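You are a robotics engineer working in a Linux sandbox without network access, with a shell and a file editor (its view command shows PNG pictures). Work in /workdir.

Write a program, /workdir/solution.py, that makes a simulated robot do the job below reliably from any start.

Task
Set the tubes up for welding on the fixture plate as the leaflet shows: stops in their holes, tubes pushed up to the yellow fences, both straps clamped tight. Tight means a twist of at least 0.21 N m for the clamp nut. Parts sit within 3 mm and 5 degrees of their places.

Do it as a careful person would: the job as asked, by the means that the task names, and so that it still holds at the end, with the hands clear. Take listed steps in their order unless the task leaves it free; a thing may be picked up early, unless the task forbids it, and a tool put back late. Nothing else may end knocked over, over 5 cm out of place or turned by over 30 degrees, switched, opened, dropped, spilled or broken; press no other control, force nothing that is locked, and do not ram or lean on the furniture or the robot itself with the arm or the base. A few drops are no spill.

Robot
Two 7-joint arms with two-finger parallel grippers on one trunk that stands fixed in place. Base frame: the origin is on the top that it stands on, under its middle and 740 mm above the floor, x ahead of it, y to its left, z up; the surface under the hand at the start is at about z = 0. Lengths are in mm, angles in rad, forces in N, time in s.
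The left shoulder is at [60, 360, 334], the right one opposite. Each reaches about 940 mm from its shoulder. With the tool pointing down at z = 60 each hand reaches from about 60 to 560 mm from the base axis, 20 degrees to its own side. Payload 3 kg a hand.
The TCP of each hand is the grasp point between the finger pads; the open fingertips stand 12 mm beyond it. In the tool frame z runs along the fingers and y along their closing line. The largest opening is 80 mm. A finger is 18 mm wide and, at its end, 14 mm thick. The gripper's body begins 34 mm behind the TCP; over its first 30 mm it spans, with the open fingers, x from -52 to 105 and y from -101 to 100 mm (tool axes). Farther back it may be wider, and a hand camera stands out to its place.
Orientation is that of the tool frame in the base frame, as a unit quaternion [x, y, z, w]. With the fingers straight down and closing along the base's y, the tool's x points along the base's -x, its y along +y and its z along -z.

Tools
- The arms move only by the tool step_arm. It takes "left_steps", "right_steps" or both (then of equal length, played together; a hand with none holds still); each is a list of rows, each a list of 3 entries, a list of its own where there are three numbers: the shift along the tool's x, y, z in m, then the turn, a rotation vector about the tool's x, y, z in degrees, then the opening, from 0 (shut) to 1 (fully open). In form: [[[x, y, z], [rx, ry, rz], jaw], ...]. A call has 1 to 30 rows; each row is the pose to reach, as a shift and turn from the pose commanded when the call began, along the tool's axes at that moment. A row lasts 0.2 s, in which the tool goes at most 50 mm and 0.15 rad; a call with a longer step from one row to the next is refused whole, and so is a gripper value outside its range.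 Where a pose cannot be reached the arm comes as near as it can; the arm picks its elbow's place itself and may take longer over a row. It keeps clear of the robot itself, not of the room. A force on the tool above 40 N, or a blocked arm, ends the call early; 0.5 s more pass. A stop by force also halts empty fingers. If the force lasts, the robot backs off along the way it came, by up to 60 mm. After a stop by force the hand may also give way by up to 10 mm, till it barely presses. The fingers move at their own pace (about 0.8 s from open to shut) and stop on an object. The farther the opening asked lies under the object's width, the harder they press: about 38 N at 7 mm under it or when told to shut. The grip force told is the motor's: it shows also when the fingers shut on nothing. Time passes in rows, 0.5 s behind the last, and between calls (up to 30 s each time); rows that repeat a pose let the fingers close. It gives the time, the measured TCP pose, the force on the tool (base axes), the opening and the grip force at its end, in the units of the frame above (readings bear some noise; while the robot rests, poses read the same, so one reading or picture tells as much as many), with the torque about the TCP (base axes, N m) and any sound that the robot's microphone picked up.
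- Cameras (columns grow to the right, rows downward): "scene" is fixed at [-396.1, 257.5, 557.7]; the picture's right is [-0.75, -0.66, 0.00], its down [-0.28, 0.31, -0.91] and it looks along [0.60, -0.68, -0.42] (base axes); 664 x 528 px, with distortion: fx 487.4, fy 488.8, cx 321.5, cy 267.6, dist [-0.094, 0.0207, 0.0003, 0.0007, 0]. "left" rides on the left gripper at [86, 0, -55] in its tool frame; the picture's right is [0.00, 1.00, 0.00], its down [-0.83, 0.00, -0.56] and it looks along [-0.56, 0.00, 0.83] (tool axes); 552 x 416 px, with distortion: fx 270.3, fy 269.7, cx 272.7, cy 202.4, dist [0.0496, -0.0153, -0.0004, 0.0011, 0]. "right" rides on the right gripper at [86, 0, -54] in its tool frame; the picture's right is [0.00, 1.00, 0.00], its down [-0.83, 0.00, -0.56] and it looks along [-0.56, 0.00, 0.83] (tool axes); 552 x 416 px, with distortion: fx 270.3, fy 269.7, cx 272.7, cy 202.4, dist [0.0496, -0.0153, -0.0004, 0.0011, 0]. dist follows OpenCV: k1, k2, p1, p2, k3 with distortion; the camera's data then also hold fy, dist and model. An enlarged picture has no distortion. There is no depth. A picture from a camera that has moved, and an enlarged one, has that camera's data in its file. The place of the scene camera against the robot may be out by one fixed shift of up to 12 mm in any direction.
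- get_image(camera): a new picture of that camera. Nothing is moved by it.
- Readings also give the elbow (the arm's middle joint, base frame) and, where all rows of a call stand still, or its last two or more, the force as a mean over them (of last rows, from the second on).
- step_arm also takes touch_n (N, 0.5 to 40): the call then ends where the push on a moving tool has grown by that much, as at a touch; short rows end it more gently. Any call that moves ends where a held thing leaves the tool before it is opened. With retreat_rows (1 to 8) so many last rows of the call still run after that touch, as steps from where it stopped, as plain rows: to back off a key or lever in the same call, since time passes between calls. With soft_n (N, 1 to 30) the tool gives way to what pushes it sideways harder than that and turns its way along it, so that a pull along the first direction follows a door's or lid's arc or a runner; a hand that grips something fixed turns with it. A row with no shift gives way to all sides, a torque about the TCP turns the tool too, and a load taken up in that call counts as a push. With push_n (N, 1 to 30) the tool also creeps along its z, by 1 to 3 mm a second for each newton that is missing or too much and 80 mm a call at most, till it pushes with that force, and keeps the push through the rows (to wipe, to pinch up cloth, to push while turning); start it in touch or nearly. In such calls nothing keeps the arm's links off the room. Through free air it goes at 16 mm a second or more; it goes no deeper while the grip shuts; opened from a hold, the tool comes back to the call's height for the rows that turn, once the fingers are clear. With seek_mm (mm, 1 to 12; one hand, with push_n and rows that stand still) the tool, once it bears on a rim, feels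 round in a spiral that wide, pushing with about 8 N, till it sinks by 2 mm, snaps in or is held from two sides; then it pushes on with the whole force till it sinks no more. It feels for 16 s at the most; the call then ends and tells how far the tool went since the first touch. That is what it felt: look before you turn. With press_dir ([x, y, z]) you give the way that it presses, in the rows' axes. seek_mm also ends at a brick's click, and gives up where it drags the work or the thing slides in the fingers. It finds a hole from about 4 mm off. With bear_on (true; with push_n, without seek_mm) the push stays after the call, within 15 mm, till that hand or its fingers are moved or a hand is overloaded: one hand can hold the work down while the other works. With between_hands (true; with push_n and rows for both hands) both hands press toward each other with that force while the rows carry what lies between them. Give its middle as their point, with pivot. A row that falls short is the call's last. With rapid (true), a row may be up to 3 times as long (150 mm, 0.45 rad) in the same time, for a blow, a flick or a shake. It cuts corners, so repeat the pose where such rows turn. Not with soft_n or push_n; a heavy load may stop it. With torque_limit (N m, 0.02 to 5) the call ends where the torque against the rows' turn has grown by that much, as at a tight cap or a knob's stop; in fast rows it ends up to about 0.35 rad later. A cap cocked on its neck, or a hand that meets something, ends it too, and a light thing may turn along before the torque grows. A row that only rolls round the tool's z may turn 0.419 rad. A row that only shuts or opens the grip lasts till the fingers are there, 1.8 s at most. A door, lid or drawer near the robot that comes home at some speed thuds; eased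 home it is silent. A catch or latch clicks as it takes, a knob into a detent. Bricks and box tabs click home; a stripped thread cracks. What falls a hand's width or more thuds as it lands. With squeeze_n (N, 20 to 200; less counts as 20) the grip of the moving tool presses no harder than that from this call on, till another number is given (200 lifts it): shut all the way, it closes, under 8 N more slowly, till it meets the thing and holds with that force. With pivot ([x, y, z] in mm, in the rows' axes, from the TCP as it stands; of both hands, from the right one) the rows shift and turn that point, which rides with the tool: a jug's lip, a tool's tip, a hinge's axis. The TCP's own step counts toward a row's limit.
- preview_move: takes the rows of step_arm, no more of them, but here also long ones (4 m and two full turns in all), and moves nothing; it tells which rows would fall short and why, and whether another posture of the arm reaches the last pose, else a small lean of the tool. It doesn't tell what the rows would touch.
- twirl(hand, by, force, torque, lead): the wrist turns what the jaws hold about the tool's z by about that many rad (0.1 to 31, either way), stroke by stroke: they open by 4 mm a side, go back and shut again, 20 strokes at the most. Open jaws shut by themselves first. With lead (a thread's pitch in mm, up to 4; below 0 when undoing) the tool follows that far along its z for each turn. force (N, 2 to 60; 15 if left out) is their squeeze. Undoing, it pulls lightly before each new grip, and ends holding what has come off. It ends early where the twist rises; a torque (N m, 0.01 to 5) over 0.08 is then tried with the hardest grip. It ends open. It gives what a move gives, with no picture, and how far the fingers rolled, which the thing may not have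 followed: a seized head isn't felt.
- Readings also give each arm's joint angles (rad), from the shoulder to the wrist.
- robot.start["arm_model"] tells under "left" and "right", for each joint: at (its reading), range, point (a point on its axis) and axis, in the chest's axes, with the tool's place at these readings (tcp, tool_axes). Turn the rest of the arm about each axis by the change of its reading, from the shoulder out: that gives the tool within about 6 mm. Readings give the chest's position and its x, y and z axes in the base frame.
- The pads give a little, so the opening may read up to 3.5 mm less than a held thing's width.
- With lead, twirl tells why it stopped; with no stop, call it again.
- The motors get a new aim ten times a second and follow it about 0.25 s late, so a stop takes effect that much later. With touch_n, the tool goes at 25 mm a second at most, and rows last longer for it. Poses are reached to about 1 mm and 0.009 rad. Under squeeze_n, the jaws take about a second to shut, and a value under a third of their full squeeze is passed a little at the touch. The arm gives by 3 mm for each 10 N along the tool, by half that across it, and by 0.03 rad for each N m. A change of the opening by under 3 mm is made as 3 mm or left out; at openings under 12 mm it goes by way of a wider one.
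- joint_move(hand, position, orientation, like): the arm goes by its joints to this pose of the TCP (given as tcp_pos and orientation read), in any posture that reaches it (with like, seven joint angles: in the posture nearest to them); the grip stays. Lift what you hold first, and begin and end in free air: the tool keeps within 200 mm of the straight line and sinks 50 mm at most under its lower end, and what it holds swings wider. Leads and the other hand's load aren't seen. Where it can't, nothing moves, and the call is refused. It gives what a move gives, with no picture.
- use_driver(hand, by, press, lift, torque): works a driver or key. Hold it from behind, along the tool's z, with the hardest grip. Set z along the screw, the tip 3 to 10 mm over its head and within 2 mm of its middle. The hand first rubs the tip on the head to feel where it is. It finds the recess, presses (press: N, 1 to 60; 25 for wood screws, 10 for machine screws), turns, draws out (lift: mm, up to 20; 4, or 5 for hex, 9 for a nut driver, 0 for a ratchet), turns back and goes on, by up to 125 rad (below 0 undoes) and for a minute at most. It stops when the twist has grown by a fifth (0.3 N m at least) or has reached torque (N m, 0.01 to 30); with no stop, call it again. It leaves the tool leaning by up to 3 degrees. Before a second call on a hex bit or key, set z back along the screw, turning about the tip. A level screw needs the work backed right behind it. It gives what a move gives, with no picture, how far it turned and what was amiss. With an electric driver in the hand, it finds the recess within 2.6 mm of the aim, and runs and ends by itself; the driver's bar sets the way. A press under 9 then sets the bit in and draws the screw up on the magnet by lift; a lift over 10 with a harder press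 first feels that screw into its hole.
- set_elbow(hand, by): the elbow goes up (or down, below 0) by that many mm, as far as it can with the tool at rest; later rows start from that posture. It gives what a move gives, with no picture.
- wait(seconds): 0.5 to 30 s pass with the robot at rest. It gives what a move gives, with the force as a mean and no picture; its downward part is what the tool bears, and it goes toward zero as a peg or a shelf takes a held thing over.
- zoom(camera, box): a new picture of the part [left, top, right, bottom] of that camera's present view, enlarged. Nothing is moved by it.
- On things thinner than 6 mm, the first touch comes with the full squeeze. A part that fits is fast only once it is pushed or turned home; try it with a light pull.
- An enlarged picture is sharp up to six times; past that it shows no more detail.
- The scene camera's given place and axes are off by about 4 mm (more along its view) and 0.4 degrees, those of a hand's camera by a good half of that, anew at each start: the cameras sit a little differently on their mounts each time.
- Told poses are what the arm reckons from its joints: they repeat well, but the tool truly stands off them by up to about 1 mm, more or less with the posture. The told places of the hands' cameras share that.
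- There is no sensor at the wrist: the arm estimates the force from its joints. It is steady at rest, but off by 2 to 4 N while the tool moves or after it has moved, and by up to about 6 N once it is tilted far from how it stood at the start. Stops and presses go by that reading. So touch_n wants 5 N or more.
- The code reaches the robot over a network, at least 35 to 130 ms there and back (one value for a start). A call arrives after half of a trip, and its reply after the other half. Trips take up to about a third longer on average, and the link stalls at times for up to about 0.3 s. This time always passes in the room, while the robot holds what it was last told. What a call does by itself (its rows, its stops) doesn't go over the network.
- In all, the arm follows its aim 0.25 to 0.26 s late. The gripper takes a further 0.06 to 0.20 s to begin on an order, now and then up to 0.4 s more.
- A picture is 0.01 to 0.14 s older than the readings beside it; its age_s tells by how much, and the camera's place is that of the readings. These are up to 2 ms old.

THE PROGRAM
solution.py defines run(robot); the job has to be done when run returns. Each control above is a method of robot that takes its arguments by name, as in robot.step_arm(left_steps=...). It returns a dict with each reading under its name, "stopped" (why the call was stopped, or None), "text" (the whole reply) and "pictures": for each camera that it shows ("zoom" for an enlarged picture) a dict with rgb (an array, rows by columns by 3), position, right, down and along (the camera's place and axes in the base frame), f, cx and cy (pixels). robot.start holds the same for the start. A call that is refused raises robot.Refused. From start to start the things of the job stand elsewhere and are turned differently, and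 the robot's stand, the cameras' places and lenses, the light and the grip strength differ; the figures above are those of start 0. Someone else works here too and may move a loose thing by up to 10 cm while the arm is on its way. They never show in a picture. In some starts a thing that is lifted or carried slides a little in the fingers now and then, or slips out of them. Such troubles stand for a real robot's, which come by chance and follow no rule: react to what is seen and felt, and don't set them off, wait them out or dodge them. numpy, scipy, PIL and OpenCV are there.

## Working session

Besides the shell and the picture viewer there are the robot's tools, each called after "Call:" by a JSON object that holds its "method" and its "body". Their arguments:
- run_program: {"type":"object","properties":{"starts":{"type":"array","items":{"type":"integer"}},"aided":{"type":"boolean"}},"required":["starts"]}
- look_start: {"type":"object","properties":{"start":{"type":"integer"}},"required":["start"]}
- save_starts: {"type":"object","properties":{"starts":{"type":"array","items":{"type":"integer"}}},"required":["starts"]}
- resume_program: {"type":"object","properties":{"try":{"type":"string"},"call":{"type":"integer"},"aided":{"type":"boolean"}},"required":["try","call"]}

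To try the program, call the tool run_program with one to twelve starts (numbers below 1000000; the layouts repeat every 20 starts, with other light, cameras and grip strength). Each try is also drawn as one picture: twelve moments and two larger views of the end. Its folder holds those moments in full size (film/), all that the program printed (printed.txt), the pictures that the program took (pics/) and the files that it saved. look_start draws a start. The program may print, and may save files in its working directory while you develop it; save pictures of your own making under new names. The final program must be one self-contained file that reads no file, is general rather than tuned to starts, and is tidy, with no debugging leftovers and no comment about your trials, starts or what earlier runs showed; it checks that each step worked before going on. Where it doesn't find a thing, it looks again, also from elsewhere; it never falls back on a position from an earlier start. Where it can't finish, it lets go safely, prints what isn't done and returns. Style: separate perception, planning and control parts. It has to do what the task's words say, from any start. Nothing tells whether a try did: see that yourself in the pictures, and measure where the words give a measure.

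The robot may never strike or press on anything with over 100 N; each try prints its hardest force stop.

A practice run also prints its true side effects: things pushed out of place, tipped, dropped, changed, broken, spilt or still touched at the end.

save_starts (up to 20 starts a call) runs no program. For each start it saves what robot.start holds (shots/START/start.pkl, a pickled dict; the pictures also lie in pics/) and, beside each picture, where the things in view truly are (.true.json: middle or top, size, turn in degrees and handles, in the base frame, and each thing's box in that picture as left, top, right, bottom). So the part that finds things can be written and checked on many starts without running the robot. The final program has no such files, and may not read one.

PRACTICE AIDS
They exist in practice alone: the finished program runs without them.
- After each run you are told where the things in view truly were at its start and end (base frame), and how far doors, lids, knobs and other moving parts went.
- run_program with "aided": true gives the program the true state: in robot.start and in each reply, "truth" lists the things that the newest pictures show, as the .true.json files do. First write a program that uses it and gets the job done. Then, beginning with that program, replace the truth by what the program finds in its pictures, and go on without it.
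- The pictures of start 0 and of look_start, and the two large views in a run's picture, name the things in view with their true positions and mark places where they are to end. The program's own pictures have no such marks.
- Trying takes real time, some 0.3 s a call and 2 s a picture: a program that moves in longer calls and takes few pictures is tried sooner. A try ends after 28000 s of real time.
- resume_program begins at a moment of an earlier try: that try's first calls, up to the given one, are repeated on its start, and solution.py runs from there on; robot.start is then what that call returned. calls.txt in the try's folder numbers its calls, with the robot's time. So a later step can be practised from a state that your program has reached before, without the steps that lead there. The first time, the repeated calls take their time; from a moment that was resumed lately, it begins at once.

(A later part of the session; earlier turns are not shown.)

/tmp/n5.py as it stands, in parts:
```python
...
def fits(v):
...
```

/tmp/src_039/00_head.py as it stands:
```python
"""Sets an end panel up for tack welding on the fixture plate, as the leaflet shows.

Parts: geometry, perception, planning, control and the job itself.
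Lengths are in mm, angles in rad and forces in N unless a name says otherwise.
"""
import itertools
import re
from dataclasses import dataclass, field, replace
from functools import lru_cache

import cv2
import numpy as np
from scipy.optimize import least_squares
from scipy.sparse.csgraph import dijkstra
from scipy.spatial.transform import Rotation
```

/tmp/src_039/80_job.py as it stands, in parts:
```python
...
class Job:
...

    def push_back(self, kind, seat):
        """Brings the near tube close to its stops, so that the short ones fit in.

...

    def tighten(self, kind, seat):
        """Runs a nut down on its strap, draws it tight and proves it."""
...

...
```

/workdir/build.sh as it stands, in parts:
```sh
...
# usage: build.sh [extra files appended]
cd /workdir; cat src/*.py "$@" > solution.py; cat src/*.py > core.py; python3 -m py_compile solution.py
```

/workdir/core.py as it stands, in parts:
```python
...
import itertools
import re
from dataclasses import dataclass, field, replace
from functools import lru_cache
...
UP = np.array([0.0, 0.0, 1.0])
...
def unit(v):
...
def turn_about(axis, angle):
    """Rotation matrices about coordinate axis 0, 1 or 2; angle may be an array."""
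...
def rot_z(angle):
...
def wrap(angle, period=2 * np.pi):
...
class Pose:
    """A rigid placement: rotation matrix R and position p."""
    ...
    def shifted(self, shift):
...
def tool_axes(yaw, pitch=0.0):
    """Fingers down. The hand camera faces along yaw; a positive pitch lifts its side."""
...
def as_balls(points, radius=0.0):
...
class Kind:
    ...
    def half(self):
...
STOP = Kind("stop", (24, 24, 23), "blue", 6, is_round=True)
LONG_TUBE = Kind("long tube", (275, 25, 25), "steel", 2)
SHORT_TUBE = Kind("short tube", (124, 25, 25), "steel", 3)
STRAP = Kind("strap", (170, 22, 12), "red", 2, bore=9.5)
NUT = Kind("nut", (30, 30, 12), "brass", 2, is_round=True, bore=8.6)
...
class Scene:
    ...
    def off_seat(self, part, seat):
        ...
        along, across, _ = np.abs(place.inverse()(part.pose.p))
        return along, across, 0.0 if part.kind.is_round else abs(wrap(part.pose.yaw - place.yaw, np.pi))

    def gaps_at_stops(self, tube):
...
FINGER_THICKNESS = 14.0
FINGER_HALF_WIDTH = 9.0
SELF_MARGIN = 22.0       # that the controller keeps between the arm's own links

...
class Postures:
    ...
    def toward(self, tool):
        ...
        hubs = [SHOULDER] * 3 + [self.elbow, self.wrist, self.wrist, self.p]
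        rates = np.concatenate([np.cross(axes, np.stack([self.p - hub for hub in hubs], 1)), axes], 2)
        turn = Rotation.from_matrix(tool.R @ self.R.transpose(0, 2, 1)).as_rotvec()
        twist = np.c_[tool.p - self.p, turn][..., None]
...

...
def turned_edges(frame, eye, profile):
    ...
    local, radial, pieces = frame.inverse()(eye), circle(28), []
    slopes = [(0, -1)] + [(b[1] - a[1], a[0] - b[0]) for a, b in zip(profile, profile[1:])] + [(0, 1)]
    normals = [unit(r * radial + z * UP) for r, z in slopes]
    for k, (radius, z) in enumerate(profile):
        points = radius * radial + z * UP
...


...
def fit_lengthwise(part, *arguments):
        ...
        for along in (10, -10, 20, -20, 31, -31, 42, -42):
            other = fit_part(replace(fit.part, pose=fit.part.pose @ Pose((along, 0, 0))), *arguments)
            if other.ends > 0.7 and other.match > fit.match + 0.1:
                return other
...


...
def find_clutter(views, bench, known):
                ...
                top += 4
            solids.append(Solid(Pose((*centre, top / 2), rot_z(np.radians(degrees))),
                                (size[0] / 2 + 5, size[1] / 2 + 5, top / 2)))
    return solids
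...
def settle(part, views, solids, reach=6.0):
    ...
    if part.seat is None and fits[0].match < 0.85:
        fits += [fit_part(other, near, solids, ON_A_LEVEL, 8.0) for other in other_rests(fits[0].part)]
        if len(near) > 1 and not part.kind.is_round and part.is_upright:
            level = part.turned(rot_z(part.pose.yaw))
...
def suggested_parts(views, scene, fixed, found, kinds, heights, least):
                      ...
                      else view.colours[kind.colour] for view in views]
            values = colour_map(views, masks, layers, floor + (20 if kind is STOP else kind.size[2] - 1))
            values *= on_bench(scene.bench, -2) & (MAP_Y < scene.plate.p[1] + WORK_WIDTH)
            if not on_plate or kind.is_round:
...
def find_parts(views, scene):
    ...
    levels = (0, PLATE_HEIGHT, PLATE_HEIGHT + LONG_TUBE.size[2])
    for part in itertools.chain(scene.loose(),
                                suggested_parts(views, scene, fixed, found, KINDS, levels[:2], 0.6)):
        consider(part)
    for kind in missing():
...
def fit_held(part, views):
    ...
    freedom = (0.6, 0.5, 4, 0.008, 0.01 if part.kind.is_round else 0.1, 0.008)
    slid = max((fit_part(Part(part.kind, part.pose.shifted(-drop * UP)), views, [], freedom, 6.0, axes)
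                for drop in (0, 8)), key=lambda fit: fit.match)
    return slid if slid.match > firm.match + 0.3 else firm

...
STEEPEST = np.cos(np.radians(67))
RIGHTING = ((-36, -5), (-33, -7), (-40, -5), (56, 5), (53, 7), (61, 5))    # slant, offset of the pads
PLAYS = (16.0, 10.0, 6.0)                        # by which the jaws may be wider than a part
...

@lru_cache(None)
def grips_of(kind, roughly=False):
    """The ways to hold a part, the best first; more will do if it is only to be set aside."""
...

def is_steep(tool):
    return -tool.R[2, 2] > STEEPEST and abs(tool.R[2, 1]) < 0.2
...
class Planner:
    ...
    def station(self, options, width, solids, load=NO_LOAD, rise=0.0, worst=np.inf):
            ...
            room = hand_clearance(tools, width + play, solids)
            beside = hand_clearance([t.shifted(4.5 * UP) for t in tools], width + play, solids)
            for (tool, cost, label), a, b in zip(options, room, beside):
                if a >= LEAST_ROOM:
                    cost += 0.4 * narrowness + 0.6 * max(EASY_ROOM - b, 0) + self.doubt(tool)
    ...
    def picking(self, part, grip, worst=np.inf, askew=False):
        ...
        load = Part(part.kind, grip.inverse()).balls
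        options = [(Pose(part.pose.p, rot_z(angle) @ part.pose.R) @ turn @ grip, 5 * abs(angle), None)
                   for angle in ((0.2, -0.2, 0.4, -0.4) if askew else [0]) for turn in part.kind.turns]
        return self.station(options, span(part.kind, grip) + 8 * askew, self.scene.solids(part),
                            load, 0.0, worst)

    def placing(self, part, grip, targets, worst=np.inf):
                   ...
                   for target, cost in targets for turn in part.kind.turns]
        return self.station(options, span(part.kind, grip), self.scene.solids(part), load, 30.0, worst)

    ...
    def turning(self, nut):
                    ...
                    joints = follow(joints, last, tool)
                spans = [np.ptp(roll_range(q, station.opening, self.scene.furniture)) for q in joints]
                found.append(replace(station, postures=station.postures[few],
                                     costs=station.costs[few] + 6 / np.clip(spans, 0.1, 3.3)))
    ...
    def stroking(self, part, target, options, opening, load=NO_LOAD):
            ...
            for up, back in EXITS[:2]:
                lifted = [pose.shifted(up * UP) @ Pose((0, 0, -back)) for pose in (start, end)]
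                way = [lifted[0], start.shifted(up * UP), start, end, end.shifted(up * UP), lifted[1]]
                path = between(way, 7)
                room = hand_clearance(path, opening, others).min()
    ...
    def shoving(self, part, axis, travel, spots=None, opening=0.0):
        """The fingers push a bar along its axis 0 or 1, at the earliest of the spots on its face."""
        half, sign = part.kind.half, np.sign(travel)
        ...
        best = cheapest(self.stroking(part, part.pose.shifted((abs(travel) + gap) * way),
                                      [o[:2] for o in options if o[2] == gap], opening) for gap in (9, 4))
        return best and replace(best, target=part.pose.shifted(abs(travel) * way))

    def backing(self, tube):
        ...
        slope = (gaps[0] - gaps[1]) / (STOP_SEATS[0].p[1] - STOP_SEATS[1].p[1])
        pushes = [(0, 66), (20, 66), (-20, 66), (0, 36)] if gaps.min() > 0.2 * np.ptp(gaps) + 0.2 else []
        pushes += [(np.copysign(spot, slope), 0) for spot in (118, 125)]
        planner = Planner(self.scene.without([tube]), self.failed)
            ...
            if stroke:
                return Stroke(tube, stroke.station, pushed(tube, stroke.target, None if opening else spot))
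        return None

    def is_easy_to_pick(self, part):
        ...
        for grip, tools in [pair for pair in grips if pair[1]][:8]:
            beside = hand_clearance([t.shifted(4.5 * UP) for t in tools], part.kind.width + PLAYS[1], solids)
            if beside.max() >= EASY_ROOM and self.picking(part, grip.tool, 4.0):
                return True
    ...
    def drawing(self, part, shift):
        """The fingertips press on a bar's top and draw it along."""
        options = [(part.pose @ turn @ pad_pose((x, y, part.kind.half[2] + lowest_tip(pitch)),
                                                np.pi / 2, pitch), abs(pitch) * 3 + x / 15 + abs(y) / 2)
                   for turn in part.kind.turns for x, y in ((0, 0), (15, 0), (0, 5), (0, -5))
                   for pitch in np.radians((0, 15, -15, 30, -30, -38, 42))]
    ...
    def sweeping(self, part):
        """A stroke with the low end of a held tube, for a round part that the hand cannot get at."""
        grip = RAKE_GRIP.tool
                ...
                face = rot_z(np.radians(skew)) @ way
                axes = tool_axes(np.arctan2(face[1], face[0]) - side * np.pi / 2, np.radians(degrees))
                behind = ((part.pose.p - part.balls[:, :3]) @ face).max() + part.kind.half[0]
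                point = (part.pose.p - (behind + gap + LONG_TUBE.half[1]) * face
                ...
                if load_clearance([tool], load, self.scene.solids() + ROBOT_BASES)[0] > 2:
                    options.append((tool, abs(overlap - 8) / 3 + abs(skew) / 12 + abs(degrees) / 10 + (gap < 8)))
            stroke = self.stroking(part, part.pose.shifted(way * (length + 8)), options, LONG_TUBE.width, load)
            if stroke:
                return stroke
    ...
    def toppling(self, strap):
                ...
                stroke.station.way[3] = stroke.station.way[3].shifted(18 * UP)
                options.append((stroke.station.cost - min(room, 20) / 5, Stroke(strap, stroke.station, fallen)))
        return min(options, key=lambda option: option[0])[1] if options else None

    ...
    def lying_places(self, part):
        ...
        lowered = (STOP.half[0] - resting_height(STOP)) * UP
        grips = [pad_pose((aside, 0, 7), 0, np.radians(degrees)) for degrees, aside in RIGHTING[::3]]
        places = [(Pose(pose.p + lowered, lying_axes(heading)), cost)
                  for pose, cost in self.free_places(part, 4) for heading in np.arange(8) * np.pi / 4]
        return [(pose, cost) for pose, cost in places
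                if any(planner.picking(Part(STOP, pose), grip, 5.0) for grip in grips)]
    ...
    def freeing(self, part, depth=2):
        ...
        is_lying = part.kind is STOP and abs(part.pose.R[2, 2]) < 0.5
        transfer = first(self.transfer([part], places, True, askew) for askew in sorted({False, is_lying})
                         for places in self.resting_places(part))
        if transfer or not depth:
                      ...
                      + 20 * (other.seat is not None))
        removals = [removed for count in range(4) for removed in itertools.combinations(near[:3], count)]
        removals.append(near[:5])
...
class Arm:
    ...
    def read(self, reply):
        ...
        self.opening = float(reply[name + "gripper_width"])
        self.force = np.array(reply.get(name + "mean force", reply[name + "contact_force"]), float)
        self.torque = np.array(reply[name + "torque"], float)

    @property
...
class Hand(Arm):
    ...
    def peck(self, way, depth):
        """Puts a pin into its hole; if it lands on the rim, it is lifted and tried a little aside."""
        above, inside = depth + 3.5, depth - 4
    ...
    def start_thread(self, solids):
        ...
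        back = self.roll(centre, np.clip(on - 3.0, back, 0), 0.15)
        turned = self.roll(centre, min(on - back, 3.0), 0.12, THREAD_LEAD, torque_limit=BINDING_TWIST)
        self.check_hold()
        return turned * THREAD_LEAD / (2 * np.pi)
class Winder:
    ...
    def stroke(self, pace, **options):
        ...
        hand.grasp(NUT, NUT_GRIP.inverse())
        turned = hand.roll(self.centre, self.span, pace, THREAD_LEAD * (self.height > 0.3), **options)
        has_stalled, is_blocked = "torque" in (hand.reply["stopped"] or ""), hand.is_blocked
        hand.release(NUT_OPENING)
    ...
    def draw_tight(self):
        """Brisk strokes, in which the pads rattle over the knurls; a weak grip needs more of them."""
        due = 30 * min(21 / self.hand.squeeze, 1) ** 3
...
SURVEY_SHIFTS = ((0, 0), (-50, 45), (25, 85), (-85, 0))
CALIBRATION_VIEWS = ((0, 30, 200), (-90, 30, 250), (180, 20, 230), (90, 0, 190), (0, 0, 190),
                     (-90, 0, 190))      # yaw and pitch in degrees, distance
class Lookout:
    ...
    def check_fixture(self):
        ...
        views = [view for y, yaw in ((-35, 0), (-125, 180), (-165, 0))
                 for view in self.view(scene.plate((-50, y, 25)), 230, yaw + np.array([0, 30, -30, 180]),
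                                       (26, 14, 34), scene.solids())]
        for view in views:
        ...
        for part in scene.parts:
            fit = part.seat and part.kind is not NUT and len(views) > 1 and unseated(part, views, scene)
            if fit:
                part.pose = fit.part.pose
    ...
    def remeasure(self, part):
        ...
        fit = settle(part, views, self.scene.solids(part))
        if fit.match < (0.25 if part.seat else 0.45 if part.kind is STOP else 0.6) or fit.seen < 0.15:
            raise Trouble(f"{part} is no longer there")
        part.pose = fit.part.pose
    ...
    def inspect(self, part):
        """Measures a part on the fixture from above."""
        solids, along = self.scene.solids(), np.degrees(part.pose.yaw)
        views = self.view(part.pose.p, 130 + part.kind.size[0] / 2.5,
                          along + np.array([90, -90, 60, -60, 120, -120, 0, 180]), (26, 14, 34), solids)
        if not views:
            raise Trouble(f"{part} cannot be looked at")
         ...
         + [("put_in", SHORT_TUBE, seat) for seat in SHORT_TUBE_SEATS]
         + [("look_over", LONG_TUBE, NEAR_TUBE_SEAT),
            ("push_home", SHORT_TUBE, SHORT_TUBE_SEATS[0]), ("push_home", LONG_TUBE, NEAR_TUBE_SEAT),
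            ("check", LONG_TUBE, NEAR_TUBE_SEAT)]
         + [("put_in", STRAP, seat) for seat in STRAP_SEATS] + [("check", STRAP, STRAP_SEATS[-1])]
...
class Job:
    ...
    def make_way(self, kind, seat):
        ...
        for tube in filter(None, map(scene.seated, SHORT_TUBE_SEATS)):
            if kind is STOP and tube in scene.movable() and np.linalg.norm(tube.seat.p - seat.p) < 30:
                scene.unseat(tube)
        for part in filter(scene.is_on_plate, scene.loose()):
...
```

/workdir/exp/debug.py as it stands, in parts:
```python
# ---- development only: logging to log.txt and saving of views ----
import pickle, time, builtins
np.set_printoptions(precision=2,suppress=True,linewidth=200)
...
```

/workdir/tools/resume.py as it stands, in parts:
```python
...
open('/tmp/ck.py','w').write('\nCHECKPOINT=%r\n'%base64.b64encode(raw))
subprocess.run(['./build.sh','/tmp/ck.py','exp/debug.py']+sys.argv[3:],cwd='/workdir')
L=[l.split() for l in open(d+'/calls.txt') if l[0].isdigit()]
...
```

```bash
cd /workdir && cp core.py /tmp/core_039.py && cat > /tmp/e2.py <<'EOF'
exec(open('tools/ed.py').read())
sub('00_head.py','import re\n','')
sub('25_arm_model.py','FINGER_HALF_WIDTH = 9.0\n','')
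sub('60_control.py','''        self.force = np.array(reply.get(name + "mean force", reply[name + "contact_force"]), float)
        self.torque = np.array(reply[name + "torque"], float)
''','')
sub('exp/debug.py','import pickle, time, builtins','''import pickle, time, builtins, re
Arm.force=property(lambda a:np.array(a.reply.get(a.side+'_mean force',a.reply[a.side+'_contact_force']))); Arm.torque=property(lambda a:np.array(a.reply[a.side+'_torque']))''')
sub('20_things.py','''        return along, across, 0.0 if part.kind.is_round else abs(wrap(part.pose.yaw - place.yaw, np.pi))
''','''        turn = 0.0 if part.kind.is_round else abs(wrap(part.pose.yaw - place.yaw, np.pi))
        return along, across, turn
''')
sub('25_arm_model.py','''        rates = np.concatenate([np.cross(axes, np.stack([self.p - hub for hub in hubs], 1)), axes], 2)
''','''        levers = np.stack([self.p - hub for hub in hubs], 1)
        rates = np.concatenate([np.cross(axes, levers), axes], 2)
''')
sub('30_views.py','''    slopes = [(0, -1)] + [(b[1] - a[1], a[0] - b[0]) for a, b in zip(profile, profile[1:])] + [(0, 1)]
    normals = [unit(r * radial + z * UP) for r, z in slopes]
''','''    slopes = [(b[1] - a[1], a[0] - b[0]) for a, b in zip(profile, profile[1:])]
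    normals = [unit(r * radial + z * UP) for r, z in [(0, -1), *slopes, (0, 1)]]
''')
sub('30_views.py','''            other = fit_part(replace(fit.part, pose=fit.part.pose @ Pose((along, 0, 0))), *arguments)
''','''            shifted = replace(fit.part, pose=fit.part.pose @ Pose((along, 0, 0)))
            other = fit_part(shifted, *arguments)
''')
sub('35_survey.py','''8.0) for other in other_rests(fits[0].part)]''','''8.0)
                 for other in other_rests(fits[0].part)]''')
sub('35_survey.py','''            values = colour_map(views, masks, layers, floor + (20 if kind is STOP else kind.size[2] - 1))
''','''            top = floor + (20 if kind is STOP else kind.size[2] - 1)
            values = colour_map(views, masks, layers, top)
''')
sub('35_survey.py','''    for part in itertools.chain(scene.loose(),
                                suggested_parts(views, scene, fixed, found, KINDS, levels[:2], 0.6)):
''','''    plain = suggested_parts(views, scene, fixed, found, KINDS, levels[:2], 0.6)
    for part in itertools.chain(scene.loose(), plain):
''')
sub('35_survey.py','''    slid = max((fit_part(Part(part.kind, part.pose.shifted(-drop * UP)), views, [], freedom, 6.0, axes)
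                for drop in (0, 8)), key=lambda fit: fit.match)
''','''    sunk = [Part(part.kind, part.pose.shifted(-drop * UP)) for drop in (0, 8)]
    slid = max((fit_part(other, views, [], freedom, 6.0, axes) for other in sunk),
               key=lambda fit: fit.match)
''')
f='50_handling.py'
sub(f,'''RIGHTING = ((-36, -5), (-33, -7), (-40, -5), (56, 5), (53, 7), (61, 5))    # slant, offset of the pads''','''RIGHTING = ((-36, -5), (-33, -7), (-40, -5), (56, 5), (53, 7), (61, 5))      # slant, offset''')
cut(f,'@lru_cache(None)\ndef grips_of','def is_steep','''def stop_grips(roughly):
    """From above, at a slant that stands a lying stop up, from the side, and end on."""
    for degrees, (rise, cost) in itertools.product((0, 15, -15, 28, -25, -32, 40, 48),
                                                   ((3, 0), (7, 0.8), (10, 2))):
        yield Grip(pad_pose((0, 0, rise), 0, np.radians(degrees)), cost + abs(degrees) / 25)
    for (degrees, aside), rise in itertools.product(RIGHTING, (7, 10)):
        yield Grip(pad_pose((aside, 0, rise), 0, np.radians(degrees)), rise / 3)
    spots = ((3, 0), (3, -4), (7, 0)) if roughly else [(3, 0)]
    for degrees, (rise, along) in itertools.product((90, -90, 70, -70, 110, -110, 135), spots):
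        yield Grip(pad_pose((np.sign(degrees) * rise, 0, along), 0, np.radians(degrees)),
                   1 + abs(abs(degrees) - 90) / 25 + (rise - along) / 3)
    if roughly:
        end_on = Pose((0, 0, -PIN_LENGTH / 2), turn_about(0, np.pi / 2))
        for yaw, aside, degrees in itertools.product((0, np.pi), (0, 4, -4), (0, 30)):
            yield Grip(end_on @ pad_pose((aside, 0, 3), yaw, np.radians(degrees)),
                       4 + abs(aside) / 4 + degrees / 25)


def nut_grips(roughly):
    pitches = np.radians((0, 18, -18, 35, 50) if roughly else [0])
    for gap, pitch in itertools.product((2, 4), pitches):
        yield Grip(pad_pose((0, 0, lowest_tip(pitch) + gap - NUT.half[2]), 0, pitch),
                   gap / 2 - 1 + 3 * abs(pitch))


def bar_grips(kind):
    depths = ((10, 0),) if kind is STRAP else ((17, 0), (12, 0.8), (8, 2))
    farthest = 40 if kind is LONG_TUBE else 36
    for (depth, cost), offset, degrees in itertools.product(
            depths, (-farthest, -24, -12, 0, 12, 24, farthest), (0, 15, -15, 30)):
        pitch = np.radians(degrees)
        end_unseen = kind is SHORT_TUBE and offset + kind.half[0] > CAMERA_PLACE[0] - 6
        yield Grip(pad_pose((offset, 0, kind.half[2] - depth + lowest_tip(pitch)), 0, pitch),
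                   cost + (offset / 20) ** 2 + abs(degrees) / 12 + end_unseen)


@lru_cache(None)
def grips_of(kind, roughly=False):
    """The ways to hold a part, the best first; more will do if it is only to be set aside."""
    grips = (stop_grips(roughly) if kind is STOP else nut_grips(roughly) if kind is NUT
             else bar_grips(kind))
    palm, solids = as_balls(PALM_POINTS), Part(kind, Pose()).solids
    return sorted((grip for grip in grips if load_clearance([grip.tool], palm, solids)[0] > 5),
                  key=lambda grip: grip.cost)


''')
sub(f,'''        options = [(Pose(part.pose.p, rot_z(angle) @ part.pose.R) @ turn @ grip, 5 * abs(angle), None)
                   for angle in ((0.2, -0.2, 0.4, -0.4) if askew else [0]) for turn in part.kind.turns]
''','''        poses = [(Pose(part.pose.p, rot_z(angle) @ part.pose.R), 5 * abs(angle))
                 for angle in ((0.2, -0.2, 0.4, -0.4) if askew else [0])]
        options = [(pose @ turn @ grip, cost, None)
                   for pose, cost in poses for turn in part.kind.turns]
''')
sub(f,'''self.scene.solids(part), load, 30.0, worst)''','''self.scene.solids(part),
                            load, 30.0, worst)''')
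sub(f,'''self.scene.furniture)) for q in joints]''','''self.scene.furniture))
                         for q in joints]''')
sub(f,'''                lifted = [pose.shifted(up * UP) @ Pose((0, 0, -back)) for pose in (start, end)]
                way = [lifted[0], start.shifted(up * UP), start, end, end.shifted(up * UP), lifted[1]]
''','''                before, after, away = start.shifted(up * UP), end.shifted(up * UP), Pose(-back * UP)
                way = [before @ away, before, start, end, after, after @ away]
''')
sub(f,'''"""The fingers push a bar along its axis 0 or 1, at the earliest of the spots on its face."""''','''"""The fingers push a bar along its axis 0 or 1; early spots on its face are preferred."""''')
sub(f,'''if o[2] == gap], opening) for gap in (9, 4))''','''if o[2] == gap], opening)
                        for gap in (9, 4))''')
sub(f,'''        pushes = [(0, 66), (20, 66), (-20, 66), (0, 36)] if gaps.min() > 0.2 * np.ptp(gaps) + 0.2 else []
''','''        is_even = gaps.min() > 0.2 * np.ptp(gaps) + 0.2
        pushes = [(0, 66), (20, 66), (-20, 66), (0, 36)] if is_even else []
''')
sub(f,'''                return Stroke(tube, stroke.station, pushed(tube, stroke.target, None if opening else spot))
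''','''                target = pushed(tube, stroke.target, None if opening else spot)
                return Stroke(tube, stroke.station, target)
''')
sub(f,'''            beside = hand_clearance([t.shifted(4.5 * UP) for t in tools], part.kind.width + PLAYS[1], solids)
''','''            beside = hand_clearance([t.shifted(4.5 * UP) for t in tools],
                                    part.kind.width + PLAYS[1], solids)
''')
sub(f,'''        options = [(part.pose @ turn @ pad_pose((x, y, part.kind.half[2] + lowest_tip(pitch)),
                                                np.pi / 2, pitch), abs(pitch) * 3 + x / 15 + abs(y) / 2)
''','''        top = part.pose @ Pose(part.kind.half[2] * UP)
        options = [(top @ turn @ pad_pose((x, y, lowest_tip(pitch)), np.pi / 2, pitch),
                    abs(pitch) * 3 + x / 15 + abs(y) / 2)
''')
sub(f,'''"""A stroke with the low end of a held tube, for a round part that the hand cannot get at."""''','''"""A stroke with the low end of a held tube, for a round part out of the hand's reach."""''')
sub(f,'''                axes = tool_axes(np.arctan2(face[1], face[0]) - side * np.pi / 2, np.radians(degrees))
''','''                yaw = np.arctan2(face[1], face[0]) - side * np.pi / 2
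                axes = tool_axes(yaw, np.radians(degrees))
''')
sub(f,'''                    options.append((tool, abs(overlap - 8) / 3 + abs(skew) / 12 + abs(degrees) / 10 + (gap < 8)))
            stroke = self.stroking(part, part.pose.shifted(way * (length + 8)), options, LONG_TUBE.width, load)
''','''                    cost = abs(overlap - 8) / 3 + abs(skew) / 12 + abs(degrees) / 10 + (gap < 8)
                    options.append((tool, cost))
            target = part.pose.shifted(way * (length + 8))
            stroke = self.stroking(part, target, options, LONG_TUBE.width, load)
''')
sub(f,'''                options.append((stroke.station.cost - min(room, 20) / 5, Stroke(strap, stroke.station, fallen)))
''','''                options.append((stroke.cost - min(room, 20) / 5,
                                Stroke(strap, stroke.station, fallen)))
''')
sub(f,'''np.radians(degrees)) for degrees, aside in RIGHTING[::3]]''','''np.radians(degrees))
                 for degrees, aside in RIGHTING[::3]]''')
sub(f,'''self.free_places(part, 4) for heading in''','''self.free_places(part, 4)
                  for heading in''')
sub(f,'''places, True, askew) for askew in sorted({False, is_lying})''','''places, True, askew)
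                         for askew in sorted({False, is_lying})''')
sub(f,'''        removals = [removed for count in range(4) for removed in itertools.combinations(near[:3], count)]''','''        removals = [few for count in range(4) for few in itertools.combinations(near[:3], count)]''')
f='62_hand.py'
sub(f,'''"""Puts a pin into its hole; if it lands on the rim, it is lifted and tried a little aside."""''','''"""Puts a pin into its hole; from the rim it is lifted and tried a little aside."""''')
sub(f,'''0.12, THREAD_LEAD, torque_limit=BINDING_TWIST)''','''0.12, THREAD_LEAD,
                           torque_limit=BINDING_TWIST)''')
sub(f,'''        turned = hand.roll(self.centre, self.span, pace, THREAD_LEAD * (self.height > 0.3), **options)
''','''        lead = THREAD_LEAD if self.height > 0.3 else 0.0
        turned = hand.roll(self.centre, self.span, pace, lead, **options)
''')
sub(f,'''"""Brisk strokes, in which the pads rattle over the knurls; a weak grip needs more of them."""''','''"""Brisk strokes, in which the pads rattle over the knurls; a weak grip needs more."""''')
f='70_lookout.py'
sub(f,'''230, yaw + np.array([0, 30, -30, 180]),
                                       (26, 14, 34), scene.solids())]''','''230,
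                                       yaw + np.array([0, 30, -30, 180]), CLOSE_PITCHES,
                                       scene.solids())]''')
sub(f,'''            fit = part.seat and part.kind is not NUT and len(views) > 1 and unseated(part, views, scene)
''','''            can_be_told = part.seat and part.kind is not NUT and len(views) > 1
            fit = can_be_told and unseated(part, views, scene)
''')
sub(f,'''        if fit.match < (0.25 if part.seat else 0.45 if part.kind is STOP else 0.6) or fit.seen < 0.15:
''','''        least = 0.25 if part.seat else 0.45 if part.kind is STOP else 0.6
        if fit.match < least or fit.seen < 0.15:
''')
sub(f,'''        solids, along = self.scene.solids(), np.degrees(part.pose.yaw)
        views = self.view(part.pose.p, 130 + part.kind.size[0] / 2.5,
                          along + np.array([90, -90, 60, -60, 120, -120, 0, 180]), (26, 14, 34), solids)
''','''        yaws = np.degrees(part.pose.yaw) + np.array([90, -90, 60, -60, 120, -120, 0, 180])
        views = self.view(part.pose.p, 130 + part.kind.size[0] / 2.5, yaws, CLOSE_PITCHES,
                          self.scene.solids())
''')
sub(f,'''CALIBRATION_VIEWS =''','''CLOSE_PITCHES = (26, 14, 34)
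CALIBRATION_VIEWS =''')
f='80_job.py'
sub(f,'''         + [("look_over", LONG_TUBE, NEAR_TUBE_SEAT),
            ("push_home", SHORT_TUBE, SHORT_TUBE_SEATS[0]), ("push_home", LONG_TUBE, NEAR_TUBE_SEAT),
            ("check", LONG_TUBE, NEAR_TUBE_SEAT)]''','''         + [("look_over", LONG_TUBE, NEAR_TUBE_SEAT),
            ("push_home", SHORT_TUBE, SHORT_TUBE_SEATS[0]),
            ("push_home", LONG_TUBE, NEAR_TUBE_SEAT), ("check", LONG_TUBE, NEAR_TUBE_SEAT)]''')
sub(f,'''            if kind is STOP and tube in scene.movable() and np.linalg.norm(tube.seat.p - seat.p) < 30:
''','''            is_beside = np.linalg.norm(tube.seat.p - seat.p) < 30
            if kind is STOP and is_beside and tube in scene.movable():
''')
EOF
python3 /tmp/e2.py && ./build.sh exp/debug.py && python3 tools/lint.py; grep -n "^import\|^from" tools/cv.py tools/tp.py | head; python3 - <<'EOF'
import importlib.util,sys,numpy as np
def load(n,p):
    s=importlib.util.spec_from_file_location(n,p); m=importlib.util.module_from_spec(s); sys.modules[n]=m; s.loader.exec_module(m); return m
a=load('a','/tmp/core_039.py'); b=load('b','/workdir/core.py')
for ka,kb in zip(a.KINDS,b.KINDS):
  for r in (False,True):
    A=a.grips_of(ka,r);B=b.grips_of(kb,r)
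    print(ka.name,r,len(A),len(B),all(np.allclose(x.tool.p,y.tool.p) and np.allclose(x.tool.R,y.tool.R) and abs(x.cost-y.cost)<1e-9 for x,y in zip(A,B)))
EOF
grep -nB3 "^# =====" core.py | grep -c . ; python3 - <<'EOF'
import re
s=open('/workdir/core.py').read()
print([ (s[:m.start()].count('\n'),len(m.group())) for m in re.finditer(r'\n{4,}',s)], [s[:m.start()].count('\n') for m in re.finditer(r'[^\n]\n\n(def |class |# ===|@)',s)])
EOF
```

```text
local unused push_back kind
local unused tighten kind
0 long lines; max 0
tools/cv.py:1:import sys,re; sys.path.insert(0,'/workdir/tools')
tools/cv.py:2:from dv import *
tools/cv.py:3:import core
tools/tp.py:1:import sys,pickle,time,glob; sys.path.insert(0,'/workdir')
tools/tp.py:2:from core import *
stop False 43 43 True
stop True 69 69 True
long tube False 84 84 True
long tube True 84 84 True
short tube False 84 84 True
short tube True 84 84 True
strap False 28 28 True
strap True 28 28 True
nut False 2 2 True
nut True 10 10 True
69
[(149, 4), (525, 4), (1564, 4)] [155, 1347, 2119]
```

```bash
cd /workdir && python3 - <<'EOF'
import glob
exec(open('tools/ed.py').read())
for i,f in enumerate(sorted(glob.glob('src/*.py'))):
    s=open(f).read().strip('\n')+'\n'
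    open(f,'w').write(('\n\n' if i else '')+s)
sub('80_job.py','def push_back(self, kind, seat)','def push_back(self, _, seat)')
sub('80_job.py','def tighten(self, kind, seat)','def tighten(self, _, seat)')
sub('tools/tp.py','import sys,pickle','import re,sys,pickle')
EOF
./build.sh exp/debug.py && python3 tools/lint.py && export OMP_NUM_THREADS=1; (timeout 500 python3 tools/mock.py -p 3 18 4:1 > /tmp/m1.txt 2>&1 &) ; timeout 500 python3 tools/mock.py -p 19 15 > /tmp/m2.txt 2>&1; timeout 300 python3 tools/tp.py 1 2>&1 | cut -c1-300; sleep 20; cut -c1-330 /tmp/m1.txt /tmp/m2.txt; cp -r src /tmp/src_040
```

```text
0 long lines; max 0
Traceback (most recent call last):
  File "/workdir/tools/tp.py", line 45, in <module>
    V,sc=survey(s)
         ~~~~~~^^^
  File "/workdir/tools/tp.py", line 22, in survey
    d=sorted(glob.glob(f'/workdir/data2/{s}'))[-1]; num=lambda f:int(re.findall(r'\d+',f)[-1])
      ~~~~~~~~~~~~~~~~~~~~~~~~~~~~~~~~~~~~~~~~^^^^
IndexError: list index out of range
3 OK 57s aside:stop; rake the stop at (169, -373) by [ -0. -78.   0.] (276,-340,113 y0 p-5) c3.4; aside:long ; rake the stop at (81, -465) by [78.  0.  0.] (73,-583,122 y-78 p-10) c10.2; aside:long ; shove o66 (295,-334,46 y180 p0) c2.8; aside:strap; drag:short 120; Planning anew: the hand has no room to roll.
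19 OK 36s rake the stop at (137, -435) by [  -0. -128.    0.] (261,-425,113 y-12 p-5) c9.9; aside:long ; stL p0>p0 c2; aside:stop; stL p50>p-40 c3; shove o66 (287,-464,39 y180 p0) c1.2; aside:strap; drag:short 65
15 OK 32s stL p0>p0 c3; aside:stop; stL p-34>p56 c5; shove o66 (295,-384,39 y180 p0) c2.1; drag:short 49; aside:strap; drag:short 50; strokes26
```

```bash
cd /workdir && export OMP_NUM_THREADS=1; ls data2; s=$(ls data2 | head -1); timeout 300 python3 tools/tp.py $s 2>&1 | cut -c1-300; cut -c1-330 /tmp/m1.txt | tail -2
```

```text
21
24
26
28
3
30
33
35
36
38
39
21 t 2 9 2 n 0.17 plate [0.5 0.3 0.1] wall 5.2 back -5 blk [0.7 2.2] leaf [([0, -113], 186), ([3, 1], 424)]  err 1.7 clutter []
18 OK 43s stL p0>p0 c7; aside:stop; stL p54>p-36 c4; shove o0 (219,-630,39 y-90 p0) c0.6; shove o0 (255,-246,41 y-90 p-15) c3.7; shove o0 (262,-490,39 y89 p0) c2.1; shove o0 (236,-246,41 y-90 p-15) c1.5; shove o0 (228,-482,41 y-90 p15) c1.6; drag:short 37; drag:strap 80
4:1 OK 25s stL p54>p-36 c3; shove o66 (287,-564,39 y0 p0) c1.3; drag:short 99
```

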